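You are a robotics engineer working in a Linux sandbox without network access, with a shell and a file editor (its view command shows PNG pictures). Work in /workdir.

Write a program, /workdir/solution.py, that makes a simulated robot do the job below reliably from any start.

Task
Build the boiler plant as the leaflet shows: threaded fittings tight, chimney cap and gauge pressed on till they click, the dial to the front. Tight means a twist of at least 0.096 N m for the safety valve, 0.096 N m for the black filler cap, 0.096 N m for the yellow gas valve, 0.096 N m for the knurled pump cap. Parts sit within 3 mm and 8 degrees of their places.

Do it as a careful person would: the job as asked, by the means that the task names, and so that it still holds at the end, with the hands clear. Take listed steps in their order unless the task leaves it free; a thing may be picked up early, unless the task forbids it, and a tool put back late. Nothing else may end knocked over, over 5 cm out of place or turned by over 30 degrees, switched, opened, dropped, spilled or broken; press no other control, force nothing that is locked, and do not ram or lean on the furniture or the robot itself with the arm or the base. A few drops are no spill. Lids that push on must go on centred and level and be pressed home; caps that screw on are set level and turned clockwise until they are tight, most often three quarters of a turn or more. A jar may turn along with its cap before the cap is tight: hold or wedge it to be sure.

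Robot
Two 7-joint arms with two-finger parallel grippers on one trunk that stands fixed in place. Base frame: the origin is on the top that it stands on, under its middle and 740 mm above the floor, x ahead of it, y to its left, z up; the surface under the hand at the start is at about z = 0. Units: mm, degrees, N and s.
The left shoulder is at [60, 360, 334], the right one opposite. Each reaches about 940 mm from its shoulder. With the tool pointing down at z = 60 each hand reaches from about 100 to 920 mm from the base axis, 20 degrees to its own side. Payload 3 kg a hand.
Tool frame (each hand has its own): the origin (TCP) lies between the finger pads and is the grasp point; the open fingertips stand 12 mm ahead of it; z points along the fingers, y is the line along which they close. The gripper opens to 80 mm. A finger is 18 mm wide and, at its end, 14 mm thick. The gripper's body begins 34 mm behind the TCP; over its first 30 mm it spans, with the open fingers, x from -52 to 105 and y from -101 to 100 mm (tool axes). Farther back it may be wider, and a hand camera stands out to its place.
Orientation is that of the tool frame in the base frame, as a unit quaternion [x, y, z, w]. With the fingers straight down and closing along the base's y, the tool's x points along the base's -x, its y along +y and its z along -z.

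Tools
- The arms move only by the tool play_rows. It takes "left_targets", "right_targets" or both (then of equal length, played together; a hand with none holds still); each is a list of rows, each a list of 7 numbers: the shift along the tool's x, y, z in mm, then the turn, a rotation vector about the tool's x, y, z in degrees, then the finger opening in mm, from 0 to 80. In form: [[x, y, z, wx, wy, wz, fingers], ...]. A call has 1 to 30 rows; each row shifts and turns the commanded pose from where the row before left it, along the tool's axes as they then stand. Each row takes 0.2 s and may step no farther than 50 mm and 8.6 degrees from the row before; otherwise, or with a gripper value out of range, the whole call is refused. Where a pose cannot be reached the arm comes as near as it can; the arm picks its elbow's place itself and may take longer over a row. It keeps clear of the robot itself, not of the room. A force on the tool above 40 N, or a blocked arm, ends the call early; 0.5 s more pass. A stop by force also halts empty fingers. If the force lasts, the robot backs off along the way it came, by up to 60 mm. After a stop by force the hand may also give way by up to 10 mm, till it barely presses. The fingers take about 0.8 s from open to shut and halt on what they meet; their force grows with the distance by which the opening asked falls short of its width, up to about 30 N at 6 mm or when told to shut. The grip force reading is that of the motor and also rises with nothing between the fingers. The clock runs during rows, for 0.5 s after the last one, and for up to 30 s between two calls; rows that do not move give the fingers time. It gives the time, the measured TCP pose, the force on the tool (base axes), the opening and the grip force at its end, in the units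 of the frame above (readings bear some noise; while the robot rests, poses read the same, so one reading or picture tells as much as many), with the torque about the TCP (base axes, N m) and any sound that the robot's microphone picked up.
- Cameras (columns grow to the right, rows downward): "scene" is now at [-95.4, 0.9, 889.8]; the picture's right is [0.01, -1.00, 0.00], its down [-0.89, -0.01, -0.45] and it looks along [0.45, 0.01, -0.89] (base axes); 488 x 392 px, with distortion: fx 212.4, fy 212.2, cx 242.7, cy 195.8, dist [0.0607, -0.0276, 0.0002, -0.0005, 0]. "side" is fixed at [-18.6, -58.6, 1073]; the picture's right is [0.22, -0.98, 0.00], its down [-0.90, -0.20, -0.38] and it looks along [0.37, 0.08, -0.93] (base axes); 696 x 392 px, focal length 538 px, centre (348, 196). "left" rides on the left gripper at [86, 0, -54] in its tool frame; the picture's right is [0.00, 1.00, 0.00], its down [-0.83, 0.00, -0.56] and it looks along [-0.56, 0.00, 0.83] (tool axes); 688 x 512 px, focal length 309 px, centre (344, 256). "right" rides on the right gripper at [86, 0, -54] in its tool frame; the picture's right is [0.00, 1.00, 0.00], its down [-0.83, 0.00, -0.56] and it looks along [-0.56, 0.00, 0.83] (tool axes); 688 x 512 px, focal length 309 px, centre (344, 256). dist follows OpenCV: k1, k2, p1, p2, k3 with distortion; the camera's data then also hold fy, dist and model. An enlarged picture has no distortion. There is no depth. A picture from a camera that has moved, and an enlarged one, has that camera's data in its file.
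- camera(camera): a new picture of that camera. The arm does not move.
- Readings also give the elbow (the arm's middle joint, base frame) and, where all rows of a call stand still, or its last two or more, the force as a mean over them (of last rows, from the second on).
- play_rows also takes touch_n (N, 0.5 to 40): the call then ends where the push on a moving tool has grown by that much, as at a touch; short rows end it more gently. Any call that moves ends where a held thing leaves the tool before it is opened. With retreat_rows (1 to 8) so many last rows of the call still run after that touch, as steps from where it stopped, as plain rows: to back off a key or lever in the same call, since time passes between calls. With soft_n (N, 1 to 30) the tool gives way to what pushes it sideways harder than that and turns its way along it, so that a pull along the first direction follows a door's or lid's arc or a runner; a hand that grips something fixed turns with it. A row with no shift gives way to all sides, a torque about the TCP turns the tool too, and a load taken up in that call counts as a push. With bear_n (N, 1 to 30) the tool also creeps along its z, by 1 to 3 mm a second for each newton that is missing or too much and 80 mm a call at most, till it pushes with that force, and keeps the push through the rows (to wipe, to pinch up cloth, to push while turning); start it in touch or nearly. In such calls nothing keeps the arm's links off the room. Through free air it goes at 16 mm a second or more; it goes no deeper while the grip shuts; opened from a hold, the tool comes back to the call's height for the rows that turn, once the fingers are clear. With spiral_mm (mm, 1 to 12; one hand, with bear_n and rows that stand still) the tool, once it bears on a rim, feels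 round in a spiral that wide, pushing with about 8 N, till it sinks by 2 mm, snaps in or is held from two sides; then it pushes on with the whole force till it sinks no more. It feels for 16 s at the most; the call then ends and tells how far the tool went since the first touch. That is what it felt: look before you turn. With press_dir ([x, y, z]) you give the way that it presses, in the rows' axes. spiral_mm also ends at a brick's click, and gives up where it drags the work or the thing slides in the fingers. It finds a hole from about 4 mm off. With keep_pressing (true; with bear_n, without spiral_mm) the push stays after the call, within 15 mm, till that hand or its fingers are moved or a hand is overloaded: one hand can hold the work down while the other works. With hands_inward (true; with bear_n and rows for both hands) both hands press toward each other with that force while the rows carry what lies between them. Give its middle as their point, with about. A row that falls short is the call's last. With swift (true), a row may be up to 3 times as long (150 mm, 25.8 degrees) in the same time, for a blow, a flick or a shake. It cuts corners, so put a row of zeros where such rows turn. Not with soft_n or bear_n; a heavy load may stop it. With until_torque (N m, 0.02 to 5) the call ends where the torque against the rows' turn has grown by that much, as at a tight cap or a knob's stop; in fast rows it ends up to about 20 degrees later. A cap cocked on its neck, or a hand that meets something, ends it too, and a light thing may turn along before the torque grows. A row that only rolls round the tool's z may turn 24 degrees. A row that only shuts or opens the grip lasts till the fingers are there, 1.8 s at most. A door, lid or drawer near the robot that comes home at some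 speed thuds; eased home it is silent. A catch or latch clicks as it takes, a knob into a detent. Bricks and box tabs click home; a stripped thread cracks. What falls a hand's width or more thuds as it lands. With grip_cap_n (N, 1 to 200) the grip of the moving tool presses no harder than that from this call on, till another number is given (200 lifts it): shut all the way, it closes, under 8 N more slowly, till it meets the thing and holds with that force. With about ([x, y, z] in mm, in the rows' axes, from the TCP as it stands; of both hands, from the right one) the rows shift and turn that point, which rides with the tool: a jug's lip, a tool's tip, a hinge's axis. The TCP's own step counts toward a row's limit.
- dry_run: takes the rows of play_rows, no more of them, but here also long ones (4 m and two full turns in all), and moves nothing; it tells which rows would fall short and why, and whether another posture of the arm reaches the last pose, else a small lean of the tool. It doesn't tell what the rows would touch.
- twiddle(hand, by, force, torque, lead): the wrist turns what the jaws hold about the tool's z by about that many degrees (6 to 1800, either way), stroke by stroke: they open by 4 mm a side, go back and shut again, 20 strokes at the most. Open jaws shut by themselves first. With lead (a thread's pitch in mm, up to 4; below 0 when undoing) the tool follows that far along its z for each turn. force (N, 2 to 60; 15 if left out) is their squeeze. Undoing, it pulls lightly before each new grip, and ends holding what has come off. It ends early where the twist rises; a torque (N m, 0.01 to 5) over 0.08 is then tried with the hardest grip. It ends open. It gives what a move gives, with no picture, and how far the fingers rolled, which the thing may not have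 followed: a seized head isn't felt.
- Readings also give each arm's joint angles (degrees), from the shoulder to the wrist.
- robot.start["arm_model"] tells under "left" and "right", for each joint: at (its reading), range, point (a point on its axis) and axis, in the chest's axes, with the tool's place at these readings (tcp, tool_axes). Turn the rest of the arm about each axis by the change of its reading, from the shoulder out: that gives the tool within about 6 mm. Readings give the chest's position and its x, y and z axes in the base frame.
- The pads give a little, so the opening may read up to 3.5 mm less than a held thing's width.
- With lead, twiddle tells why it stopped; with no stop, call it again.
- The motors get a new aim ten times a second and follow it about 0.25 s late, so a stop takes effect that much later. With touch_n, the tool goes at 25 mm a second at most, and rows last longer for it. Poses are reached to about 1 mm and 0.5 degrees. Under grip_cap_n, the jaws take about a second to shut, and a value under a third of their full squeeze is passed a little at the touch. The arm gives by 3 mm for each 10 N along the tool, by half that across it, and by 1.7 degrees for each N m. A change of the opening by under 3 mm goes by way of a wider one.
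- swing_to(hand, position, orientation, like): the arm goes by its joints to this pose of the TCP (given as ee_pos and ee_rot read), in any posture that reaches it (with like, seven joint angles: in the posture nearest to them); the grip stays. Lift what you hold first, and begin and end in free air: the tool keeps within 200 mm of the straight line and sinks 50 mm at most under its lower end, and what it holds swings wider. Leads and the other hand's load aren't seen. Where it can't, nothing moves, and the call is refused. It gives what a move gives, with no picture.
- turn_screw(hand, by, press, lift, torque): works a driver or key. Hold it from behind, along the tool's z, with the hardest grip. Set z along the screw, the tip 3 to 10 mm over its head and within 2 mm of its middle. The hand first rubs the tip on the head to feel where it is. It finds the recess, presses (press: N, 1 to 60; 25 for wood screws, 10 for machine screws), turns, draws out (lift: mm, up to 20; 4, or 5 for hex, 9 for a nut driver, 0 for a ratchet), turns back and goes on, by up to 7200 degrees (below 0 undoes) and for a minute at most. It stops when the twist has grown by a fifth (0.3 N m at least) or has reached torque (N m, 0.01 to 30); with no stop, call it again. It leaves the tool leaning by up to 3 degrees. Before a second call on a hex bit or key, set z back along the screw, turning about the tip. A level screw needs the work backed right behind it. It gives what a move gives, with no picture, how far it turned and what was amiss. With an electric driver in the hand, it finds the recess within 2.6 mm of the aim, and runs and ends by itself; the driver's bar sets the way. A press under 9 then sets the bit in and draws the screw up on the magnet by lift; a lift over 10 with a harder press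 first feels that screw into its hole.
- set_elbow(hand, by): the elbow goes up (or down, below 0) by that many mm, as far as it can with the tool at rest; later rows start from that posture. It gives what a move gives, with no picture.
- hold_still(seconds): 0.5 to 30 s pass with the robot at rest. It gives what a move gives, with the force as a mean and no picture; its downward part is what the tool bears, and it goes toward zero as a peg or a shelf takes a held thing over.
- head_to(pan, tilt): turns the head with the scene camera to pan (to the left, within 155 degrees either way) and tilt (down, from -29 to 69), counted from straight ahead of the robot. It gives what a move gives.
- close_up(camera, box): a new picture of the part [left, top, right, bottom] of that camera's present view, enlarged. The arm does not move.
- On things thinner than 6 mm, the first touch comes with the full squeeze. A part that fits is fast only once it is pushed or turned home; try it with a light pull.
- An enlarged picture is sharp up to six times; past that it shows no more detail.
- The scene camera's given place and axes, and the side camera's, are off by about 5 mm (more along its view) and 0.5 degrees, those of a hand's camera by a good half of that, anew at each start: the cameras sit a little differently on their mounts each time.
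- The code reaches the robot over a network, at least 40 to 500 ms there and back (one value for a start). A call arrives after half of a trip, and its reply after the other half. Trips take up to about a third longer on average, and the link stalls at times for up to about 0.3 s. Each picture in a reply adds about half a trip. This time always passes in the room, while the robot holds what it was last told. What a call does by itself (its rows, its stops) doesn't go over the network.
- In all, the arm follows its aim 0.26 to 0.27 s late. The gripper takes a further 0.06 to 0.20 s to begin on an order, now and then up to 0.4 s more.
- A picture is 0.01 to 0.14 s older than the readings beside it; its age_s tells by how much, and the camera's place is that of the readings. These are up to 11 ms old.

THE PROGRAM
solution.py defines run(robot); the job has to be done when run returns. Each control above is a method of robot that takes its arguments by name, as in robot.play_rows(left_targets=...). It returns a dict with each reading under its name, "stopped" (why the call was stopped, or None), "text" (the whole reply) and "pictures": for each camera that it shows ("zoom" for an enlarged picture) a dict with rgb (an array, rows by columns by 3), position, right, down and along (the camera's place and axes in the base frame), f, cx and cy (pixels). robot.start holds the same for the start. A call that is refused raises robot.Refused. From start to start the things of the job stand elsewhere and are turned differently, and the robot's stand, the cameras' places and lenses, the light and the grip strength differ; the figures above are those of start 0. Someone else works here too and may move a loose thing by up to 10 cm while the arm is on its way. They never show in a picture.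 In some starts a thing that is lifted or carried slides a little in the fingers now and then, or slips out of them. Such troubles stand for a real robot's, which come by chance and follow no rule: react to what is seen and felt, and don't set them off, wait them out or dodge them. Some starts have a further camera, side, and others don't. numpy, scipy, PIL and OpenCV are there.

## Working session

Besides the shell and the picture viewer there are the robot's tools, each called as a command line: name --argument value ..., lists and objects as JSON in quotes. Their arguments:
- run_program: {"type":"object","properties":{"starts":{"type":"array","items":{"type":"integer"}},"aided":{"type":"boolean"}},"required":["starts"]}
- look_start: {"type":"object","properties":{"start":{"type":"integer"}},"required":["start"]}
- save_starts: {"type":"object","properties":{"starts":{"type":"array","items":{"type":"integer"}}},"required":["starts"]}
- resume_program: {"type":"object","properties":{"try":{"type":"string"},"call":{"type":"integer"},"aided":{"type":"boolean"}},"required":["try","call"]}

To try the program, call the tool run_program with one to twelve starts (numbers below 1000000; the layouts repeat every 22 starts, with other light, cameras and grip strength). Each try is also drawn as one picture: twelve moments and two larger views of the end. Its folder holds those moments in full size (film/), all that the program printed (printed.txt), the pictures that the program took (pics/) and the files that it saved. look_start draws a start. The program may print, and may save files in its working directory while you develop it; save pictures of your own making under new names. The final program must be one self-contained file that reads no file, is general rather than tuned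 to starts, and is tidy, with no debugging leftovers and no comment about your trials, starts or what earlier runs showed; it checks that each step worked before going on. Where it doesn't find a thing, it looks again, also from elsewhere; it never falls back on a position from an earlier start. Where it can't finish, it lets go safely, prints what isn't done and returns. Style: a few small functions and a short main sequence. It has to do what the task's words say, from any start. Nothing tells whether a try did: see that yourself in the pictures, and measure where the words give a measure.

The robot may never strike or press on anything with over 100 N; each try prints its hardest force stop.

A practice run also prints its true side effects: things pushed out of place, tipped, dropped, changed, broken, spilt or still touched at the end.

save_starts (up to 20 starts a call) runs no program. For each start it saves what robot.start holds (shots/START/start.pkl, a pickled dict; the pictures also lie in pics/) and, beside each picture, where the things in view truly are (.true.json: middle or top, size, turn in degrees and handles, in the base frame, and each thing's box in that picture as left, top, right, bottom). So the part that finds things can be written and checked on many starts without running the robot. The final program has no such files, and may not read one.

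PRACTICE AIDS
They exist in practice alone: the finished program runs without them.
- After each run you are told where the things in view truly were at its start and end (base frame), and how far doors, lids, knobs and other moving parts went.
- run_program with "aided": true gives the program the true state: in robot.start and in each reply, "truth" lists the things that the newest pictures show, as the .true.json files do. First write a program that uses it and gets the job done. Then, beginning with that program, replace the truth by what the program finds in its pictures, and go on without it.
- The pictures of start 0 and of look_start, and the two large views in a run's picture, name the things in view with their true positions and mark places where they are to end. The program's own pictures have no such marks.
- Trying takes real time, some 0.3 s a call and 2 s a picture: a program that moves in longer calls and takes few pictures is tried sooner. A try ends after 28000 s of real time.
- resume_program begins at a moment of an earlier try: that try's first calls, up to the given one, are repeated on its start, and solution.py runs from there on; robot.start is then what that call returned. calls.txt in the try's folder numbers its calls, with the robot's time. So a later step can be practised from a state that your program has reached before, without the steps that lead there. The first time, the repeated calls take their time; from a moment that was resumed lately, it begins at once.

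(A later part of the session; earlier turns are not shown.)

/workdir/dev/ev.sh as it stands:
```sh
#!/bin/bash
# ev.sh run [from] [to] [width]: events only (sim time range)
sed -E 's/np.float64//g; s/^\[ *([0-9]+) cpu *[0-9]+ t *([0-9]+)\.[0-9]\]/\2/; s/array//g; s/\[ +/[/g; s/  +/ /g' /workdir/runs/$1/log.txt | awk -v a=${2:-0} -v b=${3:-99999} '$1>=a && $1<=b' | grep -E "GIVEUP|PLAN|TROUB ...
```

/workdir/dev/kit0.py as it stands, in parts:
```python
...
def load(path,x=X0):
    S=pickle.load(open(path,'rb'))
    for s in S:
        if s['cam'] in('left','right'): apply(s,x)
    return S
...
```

View /workdir/runs/028_start22/film.png

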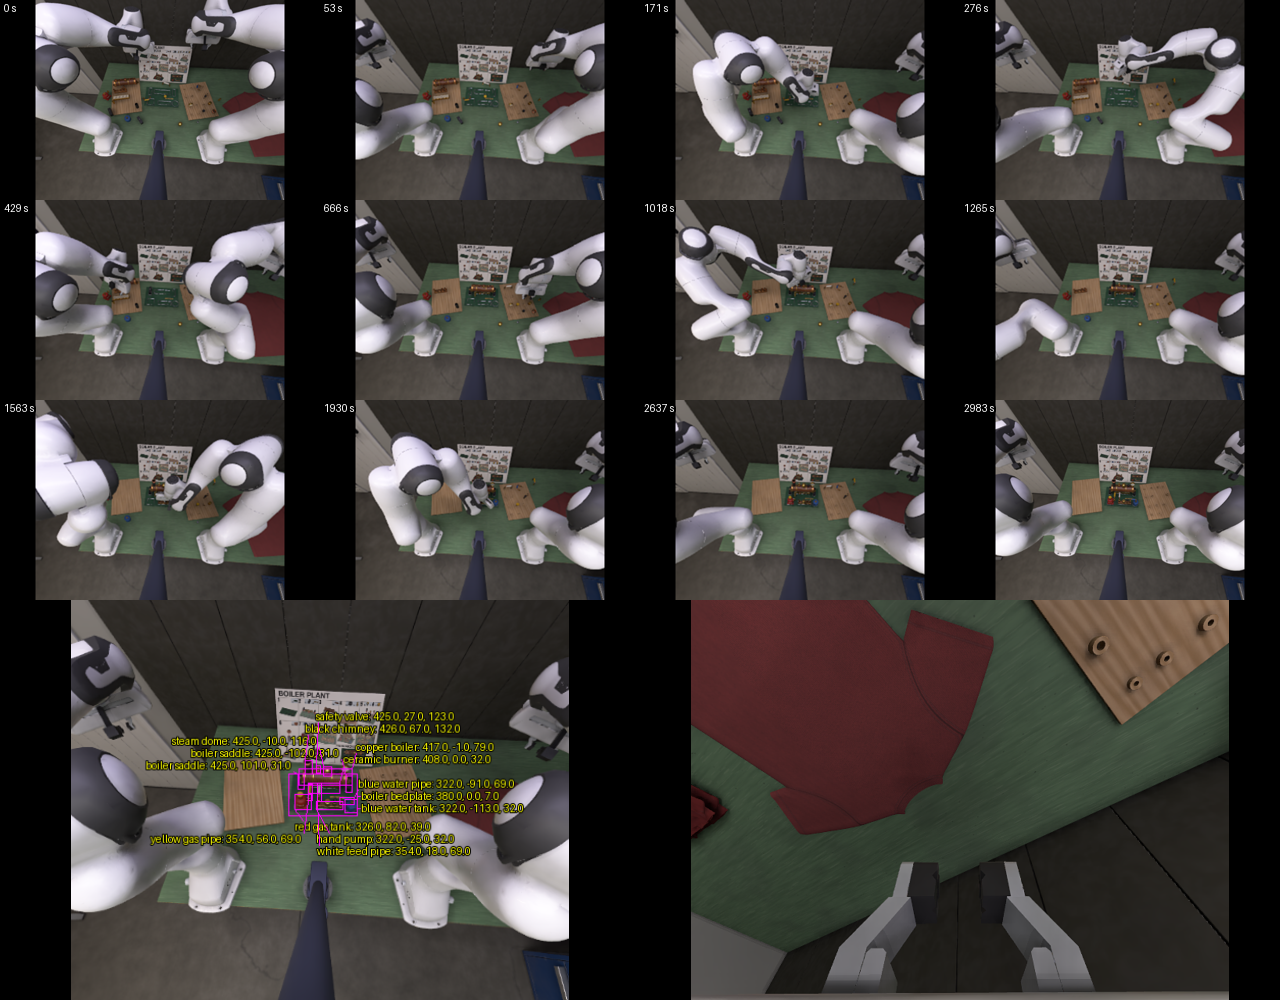

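```bash
cd /workdir; for n in 26 32 34; do echo "== $n"; dev/ev.sh 028_start$n 0 99999 130 | grep -v DRY | awk -v n=$n '(n==26 && $1>400) || (n==32 && $1>2300) || (n==34 && $1>2300) || !/PLAN/'; done; python3 -c "
import json,glob
d=json.load(open(glob.glob('shots/0/pics/*scene.true.json')[0])); print(d.keys()); print({k:v for k,v in d.items() if k!='things'}); print(d['things'][1])"
```

```text
== 26
97 CHECKPOINT 72 None None rss 236
273 TROUBLE the left saddle LOST
273 STOP row 1: the held thing left the tool; 
290 CHECK plate d[-0.33 -0.33 0. ] tilt 0.0 yaw -0.1
322 SEARCHED left saddle [426. 102. 0.] [424. 129. 21.] 0.33 0.63
401 PLAN left saddle 16.91 left 59.50 75.50 lean 24 ['bedplate']
414 STOP row 8: the held thing left the tool; 
414 TROUBLE the left saddle LOST
433 CHECK plate d[0.57 0.6 0. ] tilt 0.0 yaw 0.1
458 SEARCHED left saddle [215. -64. 0.] [214. -65. 10.] 0.38 0.92
468 PLAN left saddle 6.32 left 59.50 75.50 lean 4 []
512 PLAN left saddle 18.38 left 59.50 75.50 lean 30 []
546 PLAN left saddle 3.26 left 19.70 35.70 lean 0 ['bedplate']
596 spiral left saddle [0.95 -3.44 11.97]
630 spiral left saddle [2.56 0.28 11.95]
665 spiral left saddle [0.09 -3.43 11.98]
667 TROUBLE the left saddle does not go home
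679 GIVEUP left saddle
689 PLAN right saddle 3.17 left 19.70 35.70 lean 0 ['bedplate']
755 PLAN burner 4.00 right 33.60 49.60 lean 0 ['bedplate']
829 PLAN boiler 6.80 left 56.90 72.90 lean 10 ['left saddle', 'right saddle']
886 spiral boiler [2.47 1.97 2.39]
920 SITS NOT boiler 0.08 [0.4 0.2 0.16] [-0. 0.07 -1.41]
920 TROUBLE the boiler LOST
940 CHECK plate d[0.44 0.8 0. ] tilt 0.0 yaw 0.1
1061 SEARCHED boiler [318. -92. 0.] [317. -95. 59.] 0.34 0.40
1088 PLAN left saddle 8.04 right 59.50 75.50 lean 15 []
== 32
118 CHECKPOINT 72 None None rss 243
987 TROUBLE the safety valve does not come tight
1214 TROUBLE the gauge LOST
1231 CHECK plate d[0.37 1.29 -0. ] tilt 0.0 yaw 0.0
1268 SEARCHED gauge [296. -197. 0.] [296. -198. 38.] 0.31 0.56
2490 PLAN pump ram 5.39 right 16 32 lean 5 ['pump']
2557 PLAN yellow pipe 3.93 right 11.90 27.90 lean 5 ['gas tank', 'burner']
2615 spiral yellow pipe [-1.28 -4.26 -3.88]
2636 PLAN white pipe 13.10 left 11.90 27.90 lean 30 ['pump', 'boiler']
2691 spiral white pipe [0.97 1.71 1.74]
2705 SITS NOT white pipe 0.16 [0.1 -0.25 0.22] [0.97 0.32 1.5 ]
2705 TROUBLE the white pipe LOST
2732 CHECK plate d[0.39 0.96 -0. ] tilt 0.0 yaw -0.2
2732 SITS NOT gauge 0.22 [-0.2 -0.28 1.73] [-2.72 0.51 1.38]
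2747 SITS NOT gauge 0.21 [-0.24 0.29 -0.48] [2.71 2.44 9.72]
2882 SEARCHED white pipe [355. 69. 0.] [398. -14. 3.] 0.22 0.31
2905 TROUBLE the gauge LOST
2928 CHECK plate d[-0.07 0.1 0. ] tilt 0.0 yaw -0.0
3065 SEARCHED gauge [334. 62. 0.] [333. 60. 2.] 0.37 0.31
== 34
100 CHECKPOINT 72 None None rss 237
1147 TROUBLE the left arm cannot bring the pump where it should
1418 TROUBLE the wing valve LOST
1446 CHECK plate d[0.04 -0.16 0. ] tilt 0.0 yaw 0.1
1563 SEARCHED wing valve [478. 342. 0.] [424. -453. 10.] 0.34 0.47
2340 PLAN pump ram 15.74 right 16 32 lean 60 ['pump']
2398 PLAN yellow pipe 17.34 right 11.40 27.40 lean 30 ['H']
2441 PLAN yellow pipe 4.70 left 11.90 27.90 lean 5 ['gas tank', 'burner']
2506 PLAN white pipe 4.71 right 11.90 27.90 lean 0 ['pump', 'boiler']
2561 PLAN blue pipe 11.52 right 11.90 18.90 lean 15 []
2606 PLAN blue pipe 7.82 right 11.90 27.90 lean 2 []
2657 PLAN blue pipe 8.36 right 11.90 27.90 lean 5 []
2704 PLAN blue pipe 7.96 right 11.90 27.90 lean 2 []
2756 PLAN blue pipe 7.93 right 11.90 27.90 lean 2 []
2802 PLAN blue pipe 7.90 right 11.90 27.90 lean 2 []
2845 PLAN blue pipe 9.94 right 11.90 27.90 lean 2 []
2873 GIVEUP blue pipe
2891 CHECK plate d[-0.08 -0.12 -0. ] tilt 0.0 yaw -0.0
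2918 PLAN blue pipe 27.22 left 48.90 64.90 lean 27 []
dict_keys(['time_s', 'things'])
{'time_s': 0.0}
{'name': 'ceramic burner', 'centre': [328.0, 331.0, 34.0], 'size': [132.0, 70.0, 48.0], 'yaw': -78.0, 'tilt': 0, 'foot_top_z': [10.0, 58.0], 'box': [155, 188, 187, 207]}
```

```bash
cd /workdir; cat dev/raw.sh dev/v3.py dev/v4.py; dev/raw.sh 028_start26 215 330 170
```

```text
#!/bin/bash
# raw.sh run from to [width]
sed -E 's/np.float64//g; s/^\[ *([0-9]+) cpu *[0-9]+ t *([0-9]+)\.[0-9]\]/\2/; s/array//g; s/\[ +/[/g; s/  +/ /g; s/ T \[[^]]*\]//; s/, .press_dir.: [^}]*//' /workdir/runs/$1/log.txt | awk -v a=$2 -v b=$3 '$1>=a && $1<=b' | cut -c1-${4:-150}
import sys, glob, pickle, cv2, numpy as np
run, out = sys.argv[1], sys.argv[2]
fs = sorted(glob.glob(f"/workdir/runs/{run}/views/*.pkl"))
if len(sys.argv) > 3: fs = [fs[int(k)] for k in sys.argv[3].split(",")]
W = int(sys.argv[4]) if len(sys.argv) > 4 else 300
cols = max(1, 1500 // W)
ims = []
for f in fs:
    im = cv2.imdecode(pickle.load(open(f, "rb"))["png"], 1)[..., ::-1]
    im = cv2.resize(im, (W, W * 3 // 4), interpolation=cv2.INTER_AREA).copy()
    cv2.putText(im, f[-8:-4], (3, 14), 0, 0.5, (0, 255, 255), 1)
    ims.append(im)
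cols = min(cols, len(ims))
while len(ims) % cols: ims.append(ims[0] * 0)
cv2.imwrite(out, np.vstack([np.hstack(ims[i:i + cols]) for i in range(0, len(ims), cols)]))
# v4.py out run:idx[:name] ... : views with believed outlines
import sys; sys.path.insert(0,'/workdir/dev')
from lib import *
boot(0); ims=[]
for spec in sys.argv[2:]:
    run,k,*names=spec.split(':')
    v=load_view(f'/workdir/runs/{run}/views/{int(k):04d}.pkl'); v.arm.mount=v.mount
    for t in FURNITURE+PARTS: t.pose=v.world.get(t.name)
    for s,n,h,p in v.load:
        if n: BY[n].pose=p@h
    im=draw(v,[BY[n.replace('_',' ')] for n in names]) if names else v.rgb
    im=cv2.convertScaleAbs(cv2.resize(im,(372,279),interpolation=cv2.INTER_AREA),alpha=1.3); cv2.putText(im,run[4:]+' '+k,(3,14),0,0.5,(0,255,255),1); ims.append(im)
c=min(4,len(ims))
while len(ims)%c: ims.append(ims[0]*0)
cv2.imwrite(sys.argv[1],np.vstack([np.hstack(ims[i:i+c]) for i in range(0,len(ims),c)])[...,::-1])
217 play l 4 [310.2 -293. 51.1] F [1. 0. 0.7] w 21.7 
217 view 36 left f 664 [268.25 -215.16 109.72]
217 view 37 right f 1834 [424.96 -501.01 263.93]
217 sight gas valve 0.30 277 2 1 [-0.07 -0.17 -0.21] [-0.12 -0.18 0.83] | 0.35 d[0.05 0.18 -0.14] tilt 0.1 yaw 0.0
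222 play r 22 [373. -578.7 361.9] F [0.2 -0.2 -0.2] w 80.0 
224 play l 4 [310.4 -292. 48.4] F [0.6 -0.4 0.4] w 21.7 
226 play l 9 {'touch_n': 5} [311. -293.1 38.5] F [0.2 0. 0.6] w 21.7 row 9: touch; 
226 lowered gas valve [0.57 -0.57 0.19]
227 play l 1 [311. -293.1 38.4] F [0.2 0.6 0.8] w 28.0 
229 play l 5 [310.3 -294.3 64.6] F [-0.3 0. -1.4] w 28.0 
234 play l 23 [228.8 76.6 131.2] F [-0.6 0.1 0.3] w 28.0 
234 travel left 1.31 0.14 [32. -1. 20. 152. 22. 55. -160.]
234 view 38 left f 953 [332.13 47.48 137.1 ]
237 play l 8 [219.7 -11.8 160.8] F [0.4 0.4 0.3] w 28.0 
237 travel left 1.77 0.14 [39. 10. 27. 133. -1. 68. -173.]
237 view 39 left f 1208 [272.59 -105.12 166.6 ]
237 choose left saddle [155.77 95.86 22.95] tilt 0 0.46 1.02 0.43 t0 | 0.46 1.02 0.43 t0 | 0.05 0.96 0.12 t78 | 0.09 0.99 0.20 t88
237 inspect left saddle 0.46 0.43 [155. 96. 23.] tilt 0 d[-0.24 0.83 -0.67] tilt 0.4 yaw -0.2
237 PLAN left saddle 3.10 right 59.50 75.50 [-0. 0. 30.79] lean 0 ['bedplate']
244 play l 37 [431.5 482.8 328.7] F [0.4 -1. 0.2] w 28.0 
246 play l 37 [370.9 579.6 360.3] F [0.4 0.1 -0.4] w 28.0 
246 travel left 1.03 0.17 [-23. -31. -11. 145. -6. 67. 5.]
254 play r 39 [284. 50.7 114.2] F [-0.1 -0.1 -0.7] w 76.0 
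256 play r 39 [155.4 95.6 67.2] F [-0.2 -0.3 0. ] w 76.0 
256 travel right 0.75 0.26 [41. 22. 32. 142. -31. 23. -135.]
256 view 40 right f 633 [203.81 161.44 120.23]
256 hover left saddle 0.49 164.00 d[-0.83 -0.24 -0.58] tilt 0.3 yaw 0.1
259 play r 4 [154.8 97.6 62.1] F [0.3 -1. 0.1] w 76.0 
261 play r 9 {'touch_n': 5} [155.9 94.8 31.2] F [0. -0.9 0.6] w 76.0 
263 play r 1 [155.7 94. 31.4] F [0.3 -0.3 0.4] w 59.8 
263 gripped left saddle 59.8 59.50 0.73 -0.94 0.82 23.9
265 play r 8 {'touch_n': 12} [154.8 95.1 56.1] F [-0.3 -0.9 -1. ] w 5.0 
271 play r 24 [425.4 101.5 67.2] F [0.6 -0.3 -0.4] w 5.2 
271 travel right 1.29 0.26 [50. 31. 1. 118. -1. 31. -38.]
273 play r 5 {'touch_n': 4} [425.7 103.1 57.6] F [0.4 0.5 -0.6] w 0.0 
273 TROUBLE the left saddle is not where it was
273 play r 11 [425.7 103.1 57.5] F [0.1 0.7 0.2] w 0.0 row 1: the held thing left the tool; 
273 travel right 242.69 15.55 [51. 32. 1. 118. -2. 30. -37.]
275 play r 3 [425.7 103. 57.6] F [-0.4 0.1 0.6] w 0.0 
278 play r 12 [339. -39.1 240.4] F [0.2 -0.4 -0.7] w 0.0 
278 travel right 1.65 0.26 [51. -15. -2. 151. -2. 40. 5.]
278 view 41 right f 309 [275.93 -96.99 287.82]
283 play r 20 [522.3 1.5 254.4] F [0.8 0.5 -0.4] w 0.0 
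283 travel right 1.81 0.36 [42. 20. -8. 101. 14. 76. -152.]
283 view 42 right f 309 [616.32 -1.46 278.4 ]
286 play r 10 [433.2 91. 217.7] F [-0.1 0.4 -0.3] w 0.0 
286 travel right 1.51 0.52 [50. 24. 1. 100. -3. 75. -187.]
286 view 43 right f 309 [483.23 170.99 241.34]
290 play r 19 [415.5 -137. 253.3] F [-0.2 -0.1 0.3] w 0.0 
290 travel right 1.35 0.34 [38. -17. -11. 151. 23. 44. -94.]
290 view 44 right f 309 [436.7 -229.21 276.83]
290 CHECK plate d[-0.33 -0.33 0. ] tilt 0.0 yaw -0.1
295 play r 20 [368.9 -579.4 360.3] F [-0.7 0.3 0.4] w 0.0 
295 travel right 1.29 0.26 [-21. -32. -13. 145. -8. 67. 6.]
299 play l 16 [410.9 155.1 212.5] F [-0.4 1. -1.2] w 28.0 
299 travel left 2.38 0.24 [22. -14. 8. 154. 5. 38. -49.]
299 view 45 left f 309 [388.46 243.4 267.81]
304 play l 21 [494.1 33.3 198.2] F [0.4 0.2 0.3] w 28.0 
304 travel left 0.96 0.06 [26. 16. 13. 116. -6. 62. -184.]
304 view 46 left f 309 [565.57 -39.32 232.69]
311 play l 35 [364.3 51.2 201.2] F [-0.8 0.4 -0.8] w 28.0 
313 play l 35 [343.4 54.4 199.5] F [-0.2 -0.3 -0.6] w 28.0 
313 travel left 1.68 0.17 [39. -10. 11. 153. -20. 36. 96.]
313 view 47 left f 309 [255.96 4.5 234.91]
319 play l 26 [508.5 150.4 197.2] F [0. -0.7 -0.1] w 28.0 
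319 travel left 1.23 0.10 [28. 6. -6. 131. 15. 53. -138.]
319 view 48 left f 309 [597.04 199.5 232.4 ]
322 play l 12 [409.5 164.7 160.9] F [0.6 0. 0. ] w 28.0 
322 travel left 1.10 0.20 [30. -8. -0. 161. 30. 20. -73.]
322 view 49 left f 309 [384.53 261.99 195.6 ]
322 guess left saddle [426. 116. 21.] 0.64 1.16 | [422. 129. 20.] 0.63 1.13 | [418. 116. 17.] 0.36 0.52 | [436. 116. 13.] 0.46 0.61 |
322 choose left saddle [424.27 129.29 20.83] tilt 105 0.33 1.14 0.60 t76 | 0.33 1.12 0.63 t105 | 0.34 1.14 0.60 t76 | 0.24 0.83 0.52 t157 | 0.08 1.02 0.53 t16 | 0.09 0.94
322 SEARCHED left saddle [426. 102. 0.] [424. 129. 21.] 0.33 0.63
322 CHECKPOINT 188 left saddle False rss 272
326 play l 6 [429.5 148.8 152.8] F [0.4 0.5 -0.6] w 28.0 
326 travel left 0.92 0.41 [29. -2. 0. 152. 13. 29. -87.]
326 view 50 left f 942 [455.71 239.69 200.94]
330 play l 18 [457.9 94.7 144.2] F [-0.1 0.1 0.3] w 28.0 
330 travel left 1.20 0.27 [31. 15. 4. 127. -6. 57. -186.]
330 view 51 left f 936 [530.94 19.87 170.31]
330 choose left saddle [424.72 129.65 20.59] tilt 106 0.43 1.13 0.74 t106 | 0.41 1.13 0.75 t106 | 0.26 1.05 0.64 t15 | 0.19 0.97 0.64 t79 | 0.17 0.85 0.61 t169 | 0.07 0.9
330 inspect left saddle 0.43 0.74 [425. 130. 21.] tilt 106 d[-0.17 -0.18 0.4 ] tilt 1.0 yaw -0.3
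330 PLAN left saddle 6.12 left 59.50 75.50 [-9.05 -0. 4.45] lean 6 []
```

```bash
cd /workdir; dev/raw.sh 028_start26 330 700 190 | grep -vE "travel|play [lr] [0-9]+ \[" 
```

```text
330 view 51 left f 936 [530.94 19.87 170.31]
330 choose left saddle [424.72 129.65 20.59] tilt 106 0.43 1.13 0.74 t106 | 0.41 1.13 0.75 t106 | 0.26 1.05 0.64 t15 | 0.19 0.97 0.64 t79 | 0.17 0.85 0.61 t169 | 0.07 0.92 0.41 t86 | 0.07 0.
330 inspect left saddle 0.43 0.74 [425. 130. 21.] tilt 106 d[-0.17 -0.18 0.4 ] tilt 1.0 yaw -0.3
330 PLAN left saddle 6.12 left 59.50 75.50 [-9.05 -0. 4.45] lean 6 []
339 view 52 left f 597 [422.38 209.79 108.3 ]
339 hover left saddle 0.37 161.00 d[1.42 0.07 -0.67] tilt 0.9 yaw 0.1
343 play l 6 {'touch_n': 5} [425. 115.5 34.5] F [0.7 -0.2 0.2] w 75.4 
344 gripped left saddle 59.6 59.50 -1.33 -0.21 0.88 24.6
346 play l 8 {'touch_n': 12} [423.9 114.9 58.8] F [-0.7 0.5 -1.8] w 59.6 
353 play l 12 {'touch_n': 3} [202.8 -76.2 19.8] F [0.6 -0.3 -0.3] w 59.6 row 11: touch; 
355 CHECKPOINT 207 left saddle False rss 294
358 view 53 left f 945 [298.35 15.6 190.45]
362 view 54 left f 948 [305.28 -222.42 121.69]
362 choose left saddle [208.26 -71.95 9.57] tilt 91 0.33 1.01 0.82 t89 | 0.37 0.96 0.86 t91 | 0.33 1.00 0.82 t89 | 0.11 1.12 0.73 t14 | 0.13 0.92 0.67 t86 | 0.06 0.98 0.53 t74
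362 inspect left saddle 0.37 0.86 [208. -72. 10.] tilt 91 d[-0.35 -0.7 35.46] tilt 178.9 yaw 1.7
362 PLAN left saddle 6.10 left 59.50 75.50 [-10.11 0. 28.72] lean 6 []
370 view 55 left f 613 [261.61 -19.64 109.54]
370 hover left saddle 0.46 140.00 d[0.69 -0.13 1.1 ] tilt 0.3 yaw -0.1
374 play l 6 {'touch_n': 5} [203.7 -76.4 19.3] F [-0.5 -0.7 -0.5] w 75.6 
375 gripped left saddle 59.6 59.50 0.31 0.01 -0.28 24.3
378 play l 8 {'touch_n': 12} [203.5 -77.3 45.2] F [0.2 -0.1 -1.4] w 59.6 
388 play l 11 {'touch_n': 3} [219.1 -59.2 19.9] F [0.2 0.4 -1.2] w 59.5 row 10: touch; 
391 CHECKPOINT 227 left saddle False rss 295
397 view 56 left f 945 [273.29 34.51 191.85]
401 view 57 left f 953 [344.5 -193.36 121.61]
401 choose left saddle [215.36 -63.91 9.9 ] tilt 89 0.48 0.92 0.85 t89 | 0.43 0.85 0.82 t92 | 0.09 1.12 0.80 t22 | 0.28 0.98 0.85 t99 | 0.05 1.09 0.67 t62 | 0.08 1.02 0.59 t96 | 0.10 1.00 0.
401 inspect left saddle 0.48 0.85 [215. -64. 10.] tilt 89 d[0.48 -0.95 -0. ] tilt 1.0 yaw 0.1
401 PLAN left saddle 16.91 left 59.50 75.50 [-8.1 0. 38.64] lean 24 ['bedplate']
406 view 58 left f 662 [307.37 28.28 55.9 ]
406 hover left saddle 0.62 150.00 d[-0.22 -0.3 -1.37] tilt 0.8 yaw 0.1
409 play l 6 {'touch_n': 5} [225.5 -53.3 17.8] F [0.2 -0.5 0.2] w 75.4 
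411 gripped left saddle 59.8 59.50 0.53 0.26 -0.53 23.3
414 play l 8 {'touch_n': 12} [225.8 -53.2 42.7] F [-0.2 -0.1 -0.2] w 0.1 row 8: the held thing left the tool; 
414 TROUBLE the left saddle is not where it was
418 view 59 left f 309 [486.38 181.21 246.31]
422 view 60 left f 309 [453.47 -129.39 289.37]
430 view 61 left f 309 [171. -0.02 245.22]
433 view 62 left f 309 [305.11 129.37 293.19]
433 CHECK plate d[0.57 0.6 0. ] tilt 0.0 yaw 0.1
441 view 63 right f 309 [156.02 -117.93 288.16]
447 view 64 right f 309 [380.89 29.11 230.19]
449 view 65 right f 309 [258.04 86.46 191.61]
453 view 66 right f 309 [376.74 -161.62 230.12]
458 view 67 right f 309 [145.06 -100.7 287.99]
458 guess left saddle [207. -73. 8.] 0.96 1.53 | [214. -64. 7.] 0.94 1.53 | [220. -68. 7.] 0.72 0.78 | [263. 14. 16.] 0.04 0.04 |
458 choose left saddle [214.04 -64.72 9.51] tilt 90 0.37 0.95 0.89 t91 | 0.37 0.96 0.89 t91 | 0.38 1.00 0.92 t90 | 0.15 1.09 0.77 t15
458 SEARCHED left saddle [215. -64. 0.] [214. -65. 10.] 0.38 0.92
458 CHECKPOINT 271 left saddle False rss 295
464 view 68 right f 901 [356.4 -67.64 157. ]
468 view 69 right f 909 [260.83 101.06 121.17]
468 choose left saddle [204.87 -73.37 9. ] tilt 91 0.35 1.09 0.85 t89 | 0.38 0.91 0.92 t91 | 0.35 1.09 0.84 t89 | 0.13 1.09 0.83 t10 | 0.07 1.03 0.59 t87 | 0.12 0.85 0.69 t102 | 0.06 0.94 0.
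468 inspect left saddle 0.38 0.92 [205. -73. 9.] tilt 91 d[0.04 -0.33 33.39] tilt 179.1 yaw 1.4
468 PLAN left saddle 6.32 left 59.50 75.50 [-10.11 -0. 5.28] lean 4 []
485 view 70 left f 593 [154.38 -116.81 106.82]
485 hover left saddle 0.38 161.00 d[0.71 0.81 -2.47] tilt 0.7 yaw 0.1
488 play l 6 {'touch_n': 5} [220.6 -60.8 18.7] F [-0.4 -0.3 -0.9] w 75.5 
490 gripped left saddle 59.8 59.50 1.34 0.73 -0.80 24.2
492 play l 8 {'touch_n': 12} [219.2 -61.9 43.6] F [0.3 0.4 -1.3] w 59.8 
502 play l 11 {'touch_n': 3} [200.8 -75.4 20.8] F [-0.8 0.3 -0.4] w 59.7 row 9: touch; 
505 CHECKPOINT 294 left saddle False rss 295
508 view 71 left f 945 [296.76 16.07 193.36]
512 view 72 left f 948 [260.47 -237.83 123.91]
512 choose left saddle [215.49 -61.6 9.75] tilt 90 0.36 0.97 0.98 t90 | 0.40 0.95 0.89 t91 | 0.36 0.97 0.98 t90 | 0.15 1.08 0.92 t14 | 0.04 1.00 0.69 t87 | 0.04 1.02 0.58 t75
512 inspect left saddle 0.36 0.98 [215. -62. 10.] tilt 90 d[1.84 -0.17 1.16] tilt 0.8 yaw 0.0
512 PLAN left saddle 18.38 left 59.50 75.50 [-16.25 0. 32.61] lean 30 []
519 view 73 left f 633 [306.81 23.33 45.2 ]
519 hover left saddle 0.41 127.00 d[-0.11 -0.27 -0.71] tilt 0.6 yaw 0.1
522 play l 5 {'touch_n': 5} [222.3 -54.2 27.1] F [-0.5 0.6 0.2] w 75.9 
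524 gripped left saddle 59.6 59.50 0.12 0.56 1.18 24.2
526 play l 8 {'touch_n': 12} [221.9 -54.2 51.1] F [0.5 -0.4 -0.1] w 59.6 
533 play l 12 {'touch_n': 3} [215.2 -80.8 45.5] F [0. 0.4 0.5] w 59.6 row 7: touch; 
536 CHECKPOINT 313 left saddle False rss 295
541 view 74 left f 936 [295.66 18.94 214.43]
546 view 75 left f 953 [307.27 -222.33 147.28]
546 choose left saddle [216.57 -63.4 35.15] tilt 0 0.34 1.11 0.74 t0 | 0.34 1.11 0.73 t0 | 0.41 0.92 0.73 t180 | 0.12 0.98 0.65 t89 | 0.13 0.87 0.54 t109 | 0.13 1.00 0.36 t70
546 inspect left saddle 0.34 0.74 [216. -63. 35.] tilt 0 d[-0.13 -1.05 -0.55] tilt 0.3 yaw 0.9
546 PLAN left saddle 3.26 left 19.70 35.70 [0. 0. 32.19] lean 0 ['bedplate']
546 DRY left 19 0 [216. -63. 44.] (row 5: meet the other arm; 14.0 mm and 4.0 degrees; another posture of the arm reaches the last pose)
552 view 76 left f 679 [306.41 -63.91 139.01]
552 hover left saddle 0.53 150.00 d[-0.13 0.69 -0.47] tilt 0.4 yaw -1.0
556 play l 9 {'touch_n': 5} [216.3 -64.3 42. ] F [0.5 -0.5 -0.7] w 35.4 
558 gripped left saddle 19.8 19.70 -0.17 -0.68 -1.93 23.7
560 play l 8 {'touch_n': 12} [215.8 -64.5 67.8] F [-0.2 -0.5 -0.8] w 19.8 
565 play l 5 {'touch_n': 4} [424.4 101.6 55.6] F [0.3 0.9 -1.4] w 19.8 
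569 view 77 right f 1363 [249.57 -68.13 267.31]
569 view 78 left f 462 [514.38 100.03 114.12]
569 view 79 right f 1329 [249.57 -68.13 267.31]
569 sight left saddle 0.35 254 2 9 [-0.59 0.44 0.32] [0.29 -0.03 0.18] | 0.53 d[-0.07 -0.8 -0.23] tilt 0.1 yaw -0.0
571 view 80 left f 455 [515.18 99.53 108.62]
571 view 81 right f 1341 [249.67 -68.23 267.41]
571 sight left saddle 0.35 249 2 1 [-0.05 0.22 -0.01] [0.09 0.2 0.01] | 0.54 d[0.09 -0.03 -0.01] tilt 0.0 yaw 0.0
579 play l 9 {'touch_n': 5} [425.2 102. 50.2] F [-0.4 -0.7 1.4] w 19.8 row 4: touch; 
579 lowered left saddle [0.05 -0.34 11.87]
596 play l 10 {'bear_n': 8, 'spiral_mm': 3} [426.1 98.9 50.3] F [1.7 1.6 6.5] w 19.8 the left tool went since the first touch: [0.8, -2.9, 0.0]
596 spiral left saddle [0.95 -3.44 11.97]
599 play l 6 {'touch_n': 4} [426.6 102.3 55.5] F [0.3 0.2 -1.8] w 19.8 
604 view 82 right f 1372 [247. -69.53 266.71]
604 view 83 left f 467 [516.8 101.15 113.61]
604 view 84 right f 1346 [247.1 -69.63 266.81]
604 sight left saddle 0.34 253 2 9 [0.3 -0.16 -0.18] [0.08 0.35 -0.07] | 0.56 d[-0.08 0.42 0.05] tilt 0.0 yaw -0.0
606 view 85 left f 454 [515.92 101.06 107.6 ]
606 view 86 right f 1353 [247.2 -69.63 266.81]
606 sight left saddle 0.34 253 2 1 [0.16 -0.07 0.04] [-0.06 -1. -0.15] | 0.56 d[-0.05 0.02 0.04] tilt 0.0 yaw 0.0
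613 play l 9 {'touch_n': 5} [424.8 101.9 50.2] F [0.5 0.3 1. ] w 19.8 row 3: touch; 
613 lowered left saddle [-0.34 -0.32 11.95]
630 play l 10 {'bear_n': 8, 'spiral_mm': 3} [427.7 102.5 50.2] F [-2.1 2.3 5.7] w 19.8 the left tool went since the first touch: [2.8, 0.8, 0.0]
630 spiral left saddle [2.56 0.28 11.95]
634 play l 6 {'touch_n': 4} [425.5 102. 56.3] F [1.3 0.2 -1.5] w 19.8 
638 view 87 right f 1364 [247.99 -68.03 267.4 ]
638 view 88 left f 467 [514.94 100.64 115.65]
638 view 89 right f 1338 [248.2 -68.23 267.5 ]
638 sight left saddle 0.35 250 2 9 [-0.35 0.22 0.12] [0.19 0.46 0.12] | 0.55 d[0.07 -0.4 -0.09] tilt 0.1 yaw -0.0
641 view 90 left f 455 [514.45 101.61 109.46]
641 view 91 right f 1346 [248.19 -68.13 267.5 ]
641 sight left saddle 0.37 250 2 1 [-0.03 -0.21 -0.01] [-0.03 0.13 -0.12] | 0.55 d[-0.02 0.06 -0.07] tilt 0.0 yaw 0.1
648 play l 9 {'touch_n': 5} [425. 101.5 50.1] F [-0.5 0. 0.3] w 19.8 row 3: touch; 
648 lowered left saddle [-0.11 -0.73 11.98]
665 play l 10 {'bear_n': 8, 'spiral_mm': 3} [425.2 98.8 50.1] F [1.4 0.4 8.4] w 19.8 the left tool went since the first touch: [0.0, -2.8, 0.0]
665 spiral left saddle [0.09 -3.43 11.98]
667 TROUBLE the left saddle does not go home
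676 play l 14 {'touch_n': 3} [215.1 -65.1 42.1] F [0.1 -0.2 0.5] w 19.8 row 13: touch; 
679 CHECKPOINT 377 left saddle False rss 295
679 GIVEUP left saddle
682 view 92 left f 941 [148.91 47.88 203.36]
689 view 93 left f 948 [441.4 16.32 134. ]
689 choose right saddle [259.89 17.56 23. ] tilt 1 0.58 1.07 0.45 t1 | 0.22 0.99 0.46 t66 | 0.33 1.00 0.47 t2 | 0.14 0.92 0.52 t110 | 0.27 0.96 0.41 t175 | 0.06 0.94 0.35 t91 | 0.11 1.11 0.3
689 inspect right saddle 0.58 0.45 [260. 18. 23.] tilt 0 d[1.6 -0.04 -0.01] tilt 1.3 yaw -0.1
689 PLAN right saddle 3.17 left 19.70 35.70 [0. 0. 32.19] lean 0 ['bedplate']
694 view 94 left f 679 [286.4 102.65 126.32]
694 hover right saddle 0.63 150.00 d[-0.1 -0.86 -0.4 ] tilt 0.4 yaw -0.3
698 play l 8 {'touch_n': 5} [259.6 18.1 33.3] F [0.1 -0.7 0.2] w 36.0 
699 gripped right saddle 19.8 19.70 -0.57 0.37 1.14 24.1
```

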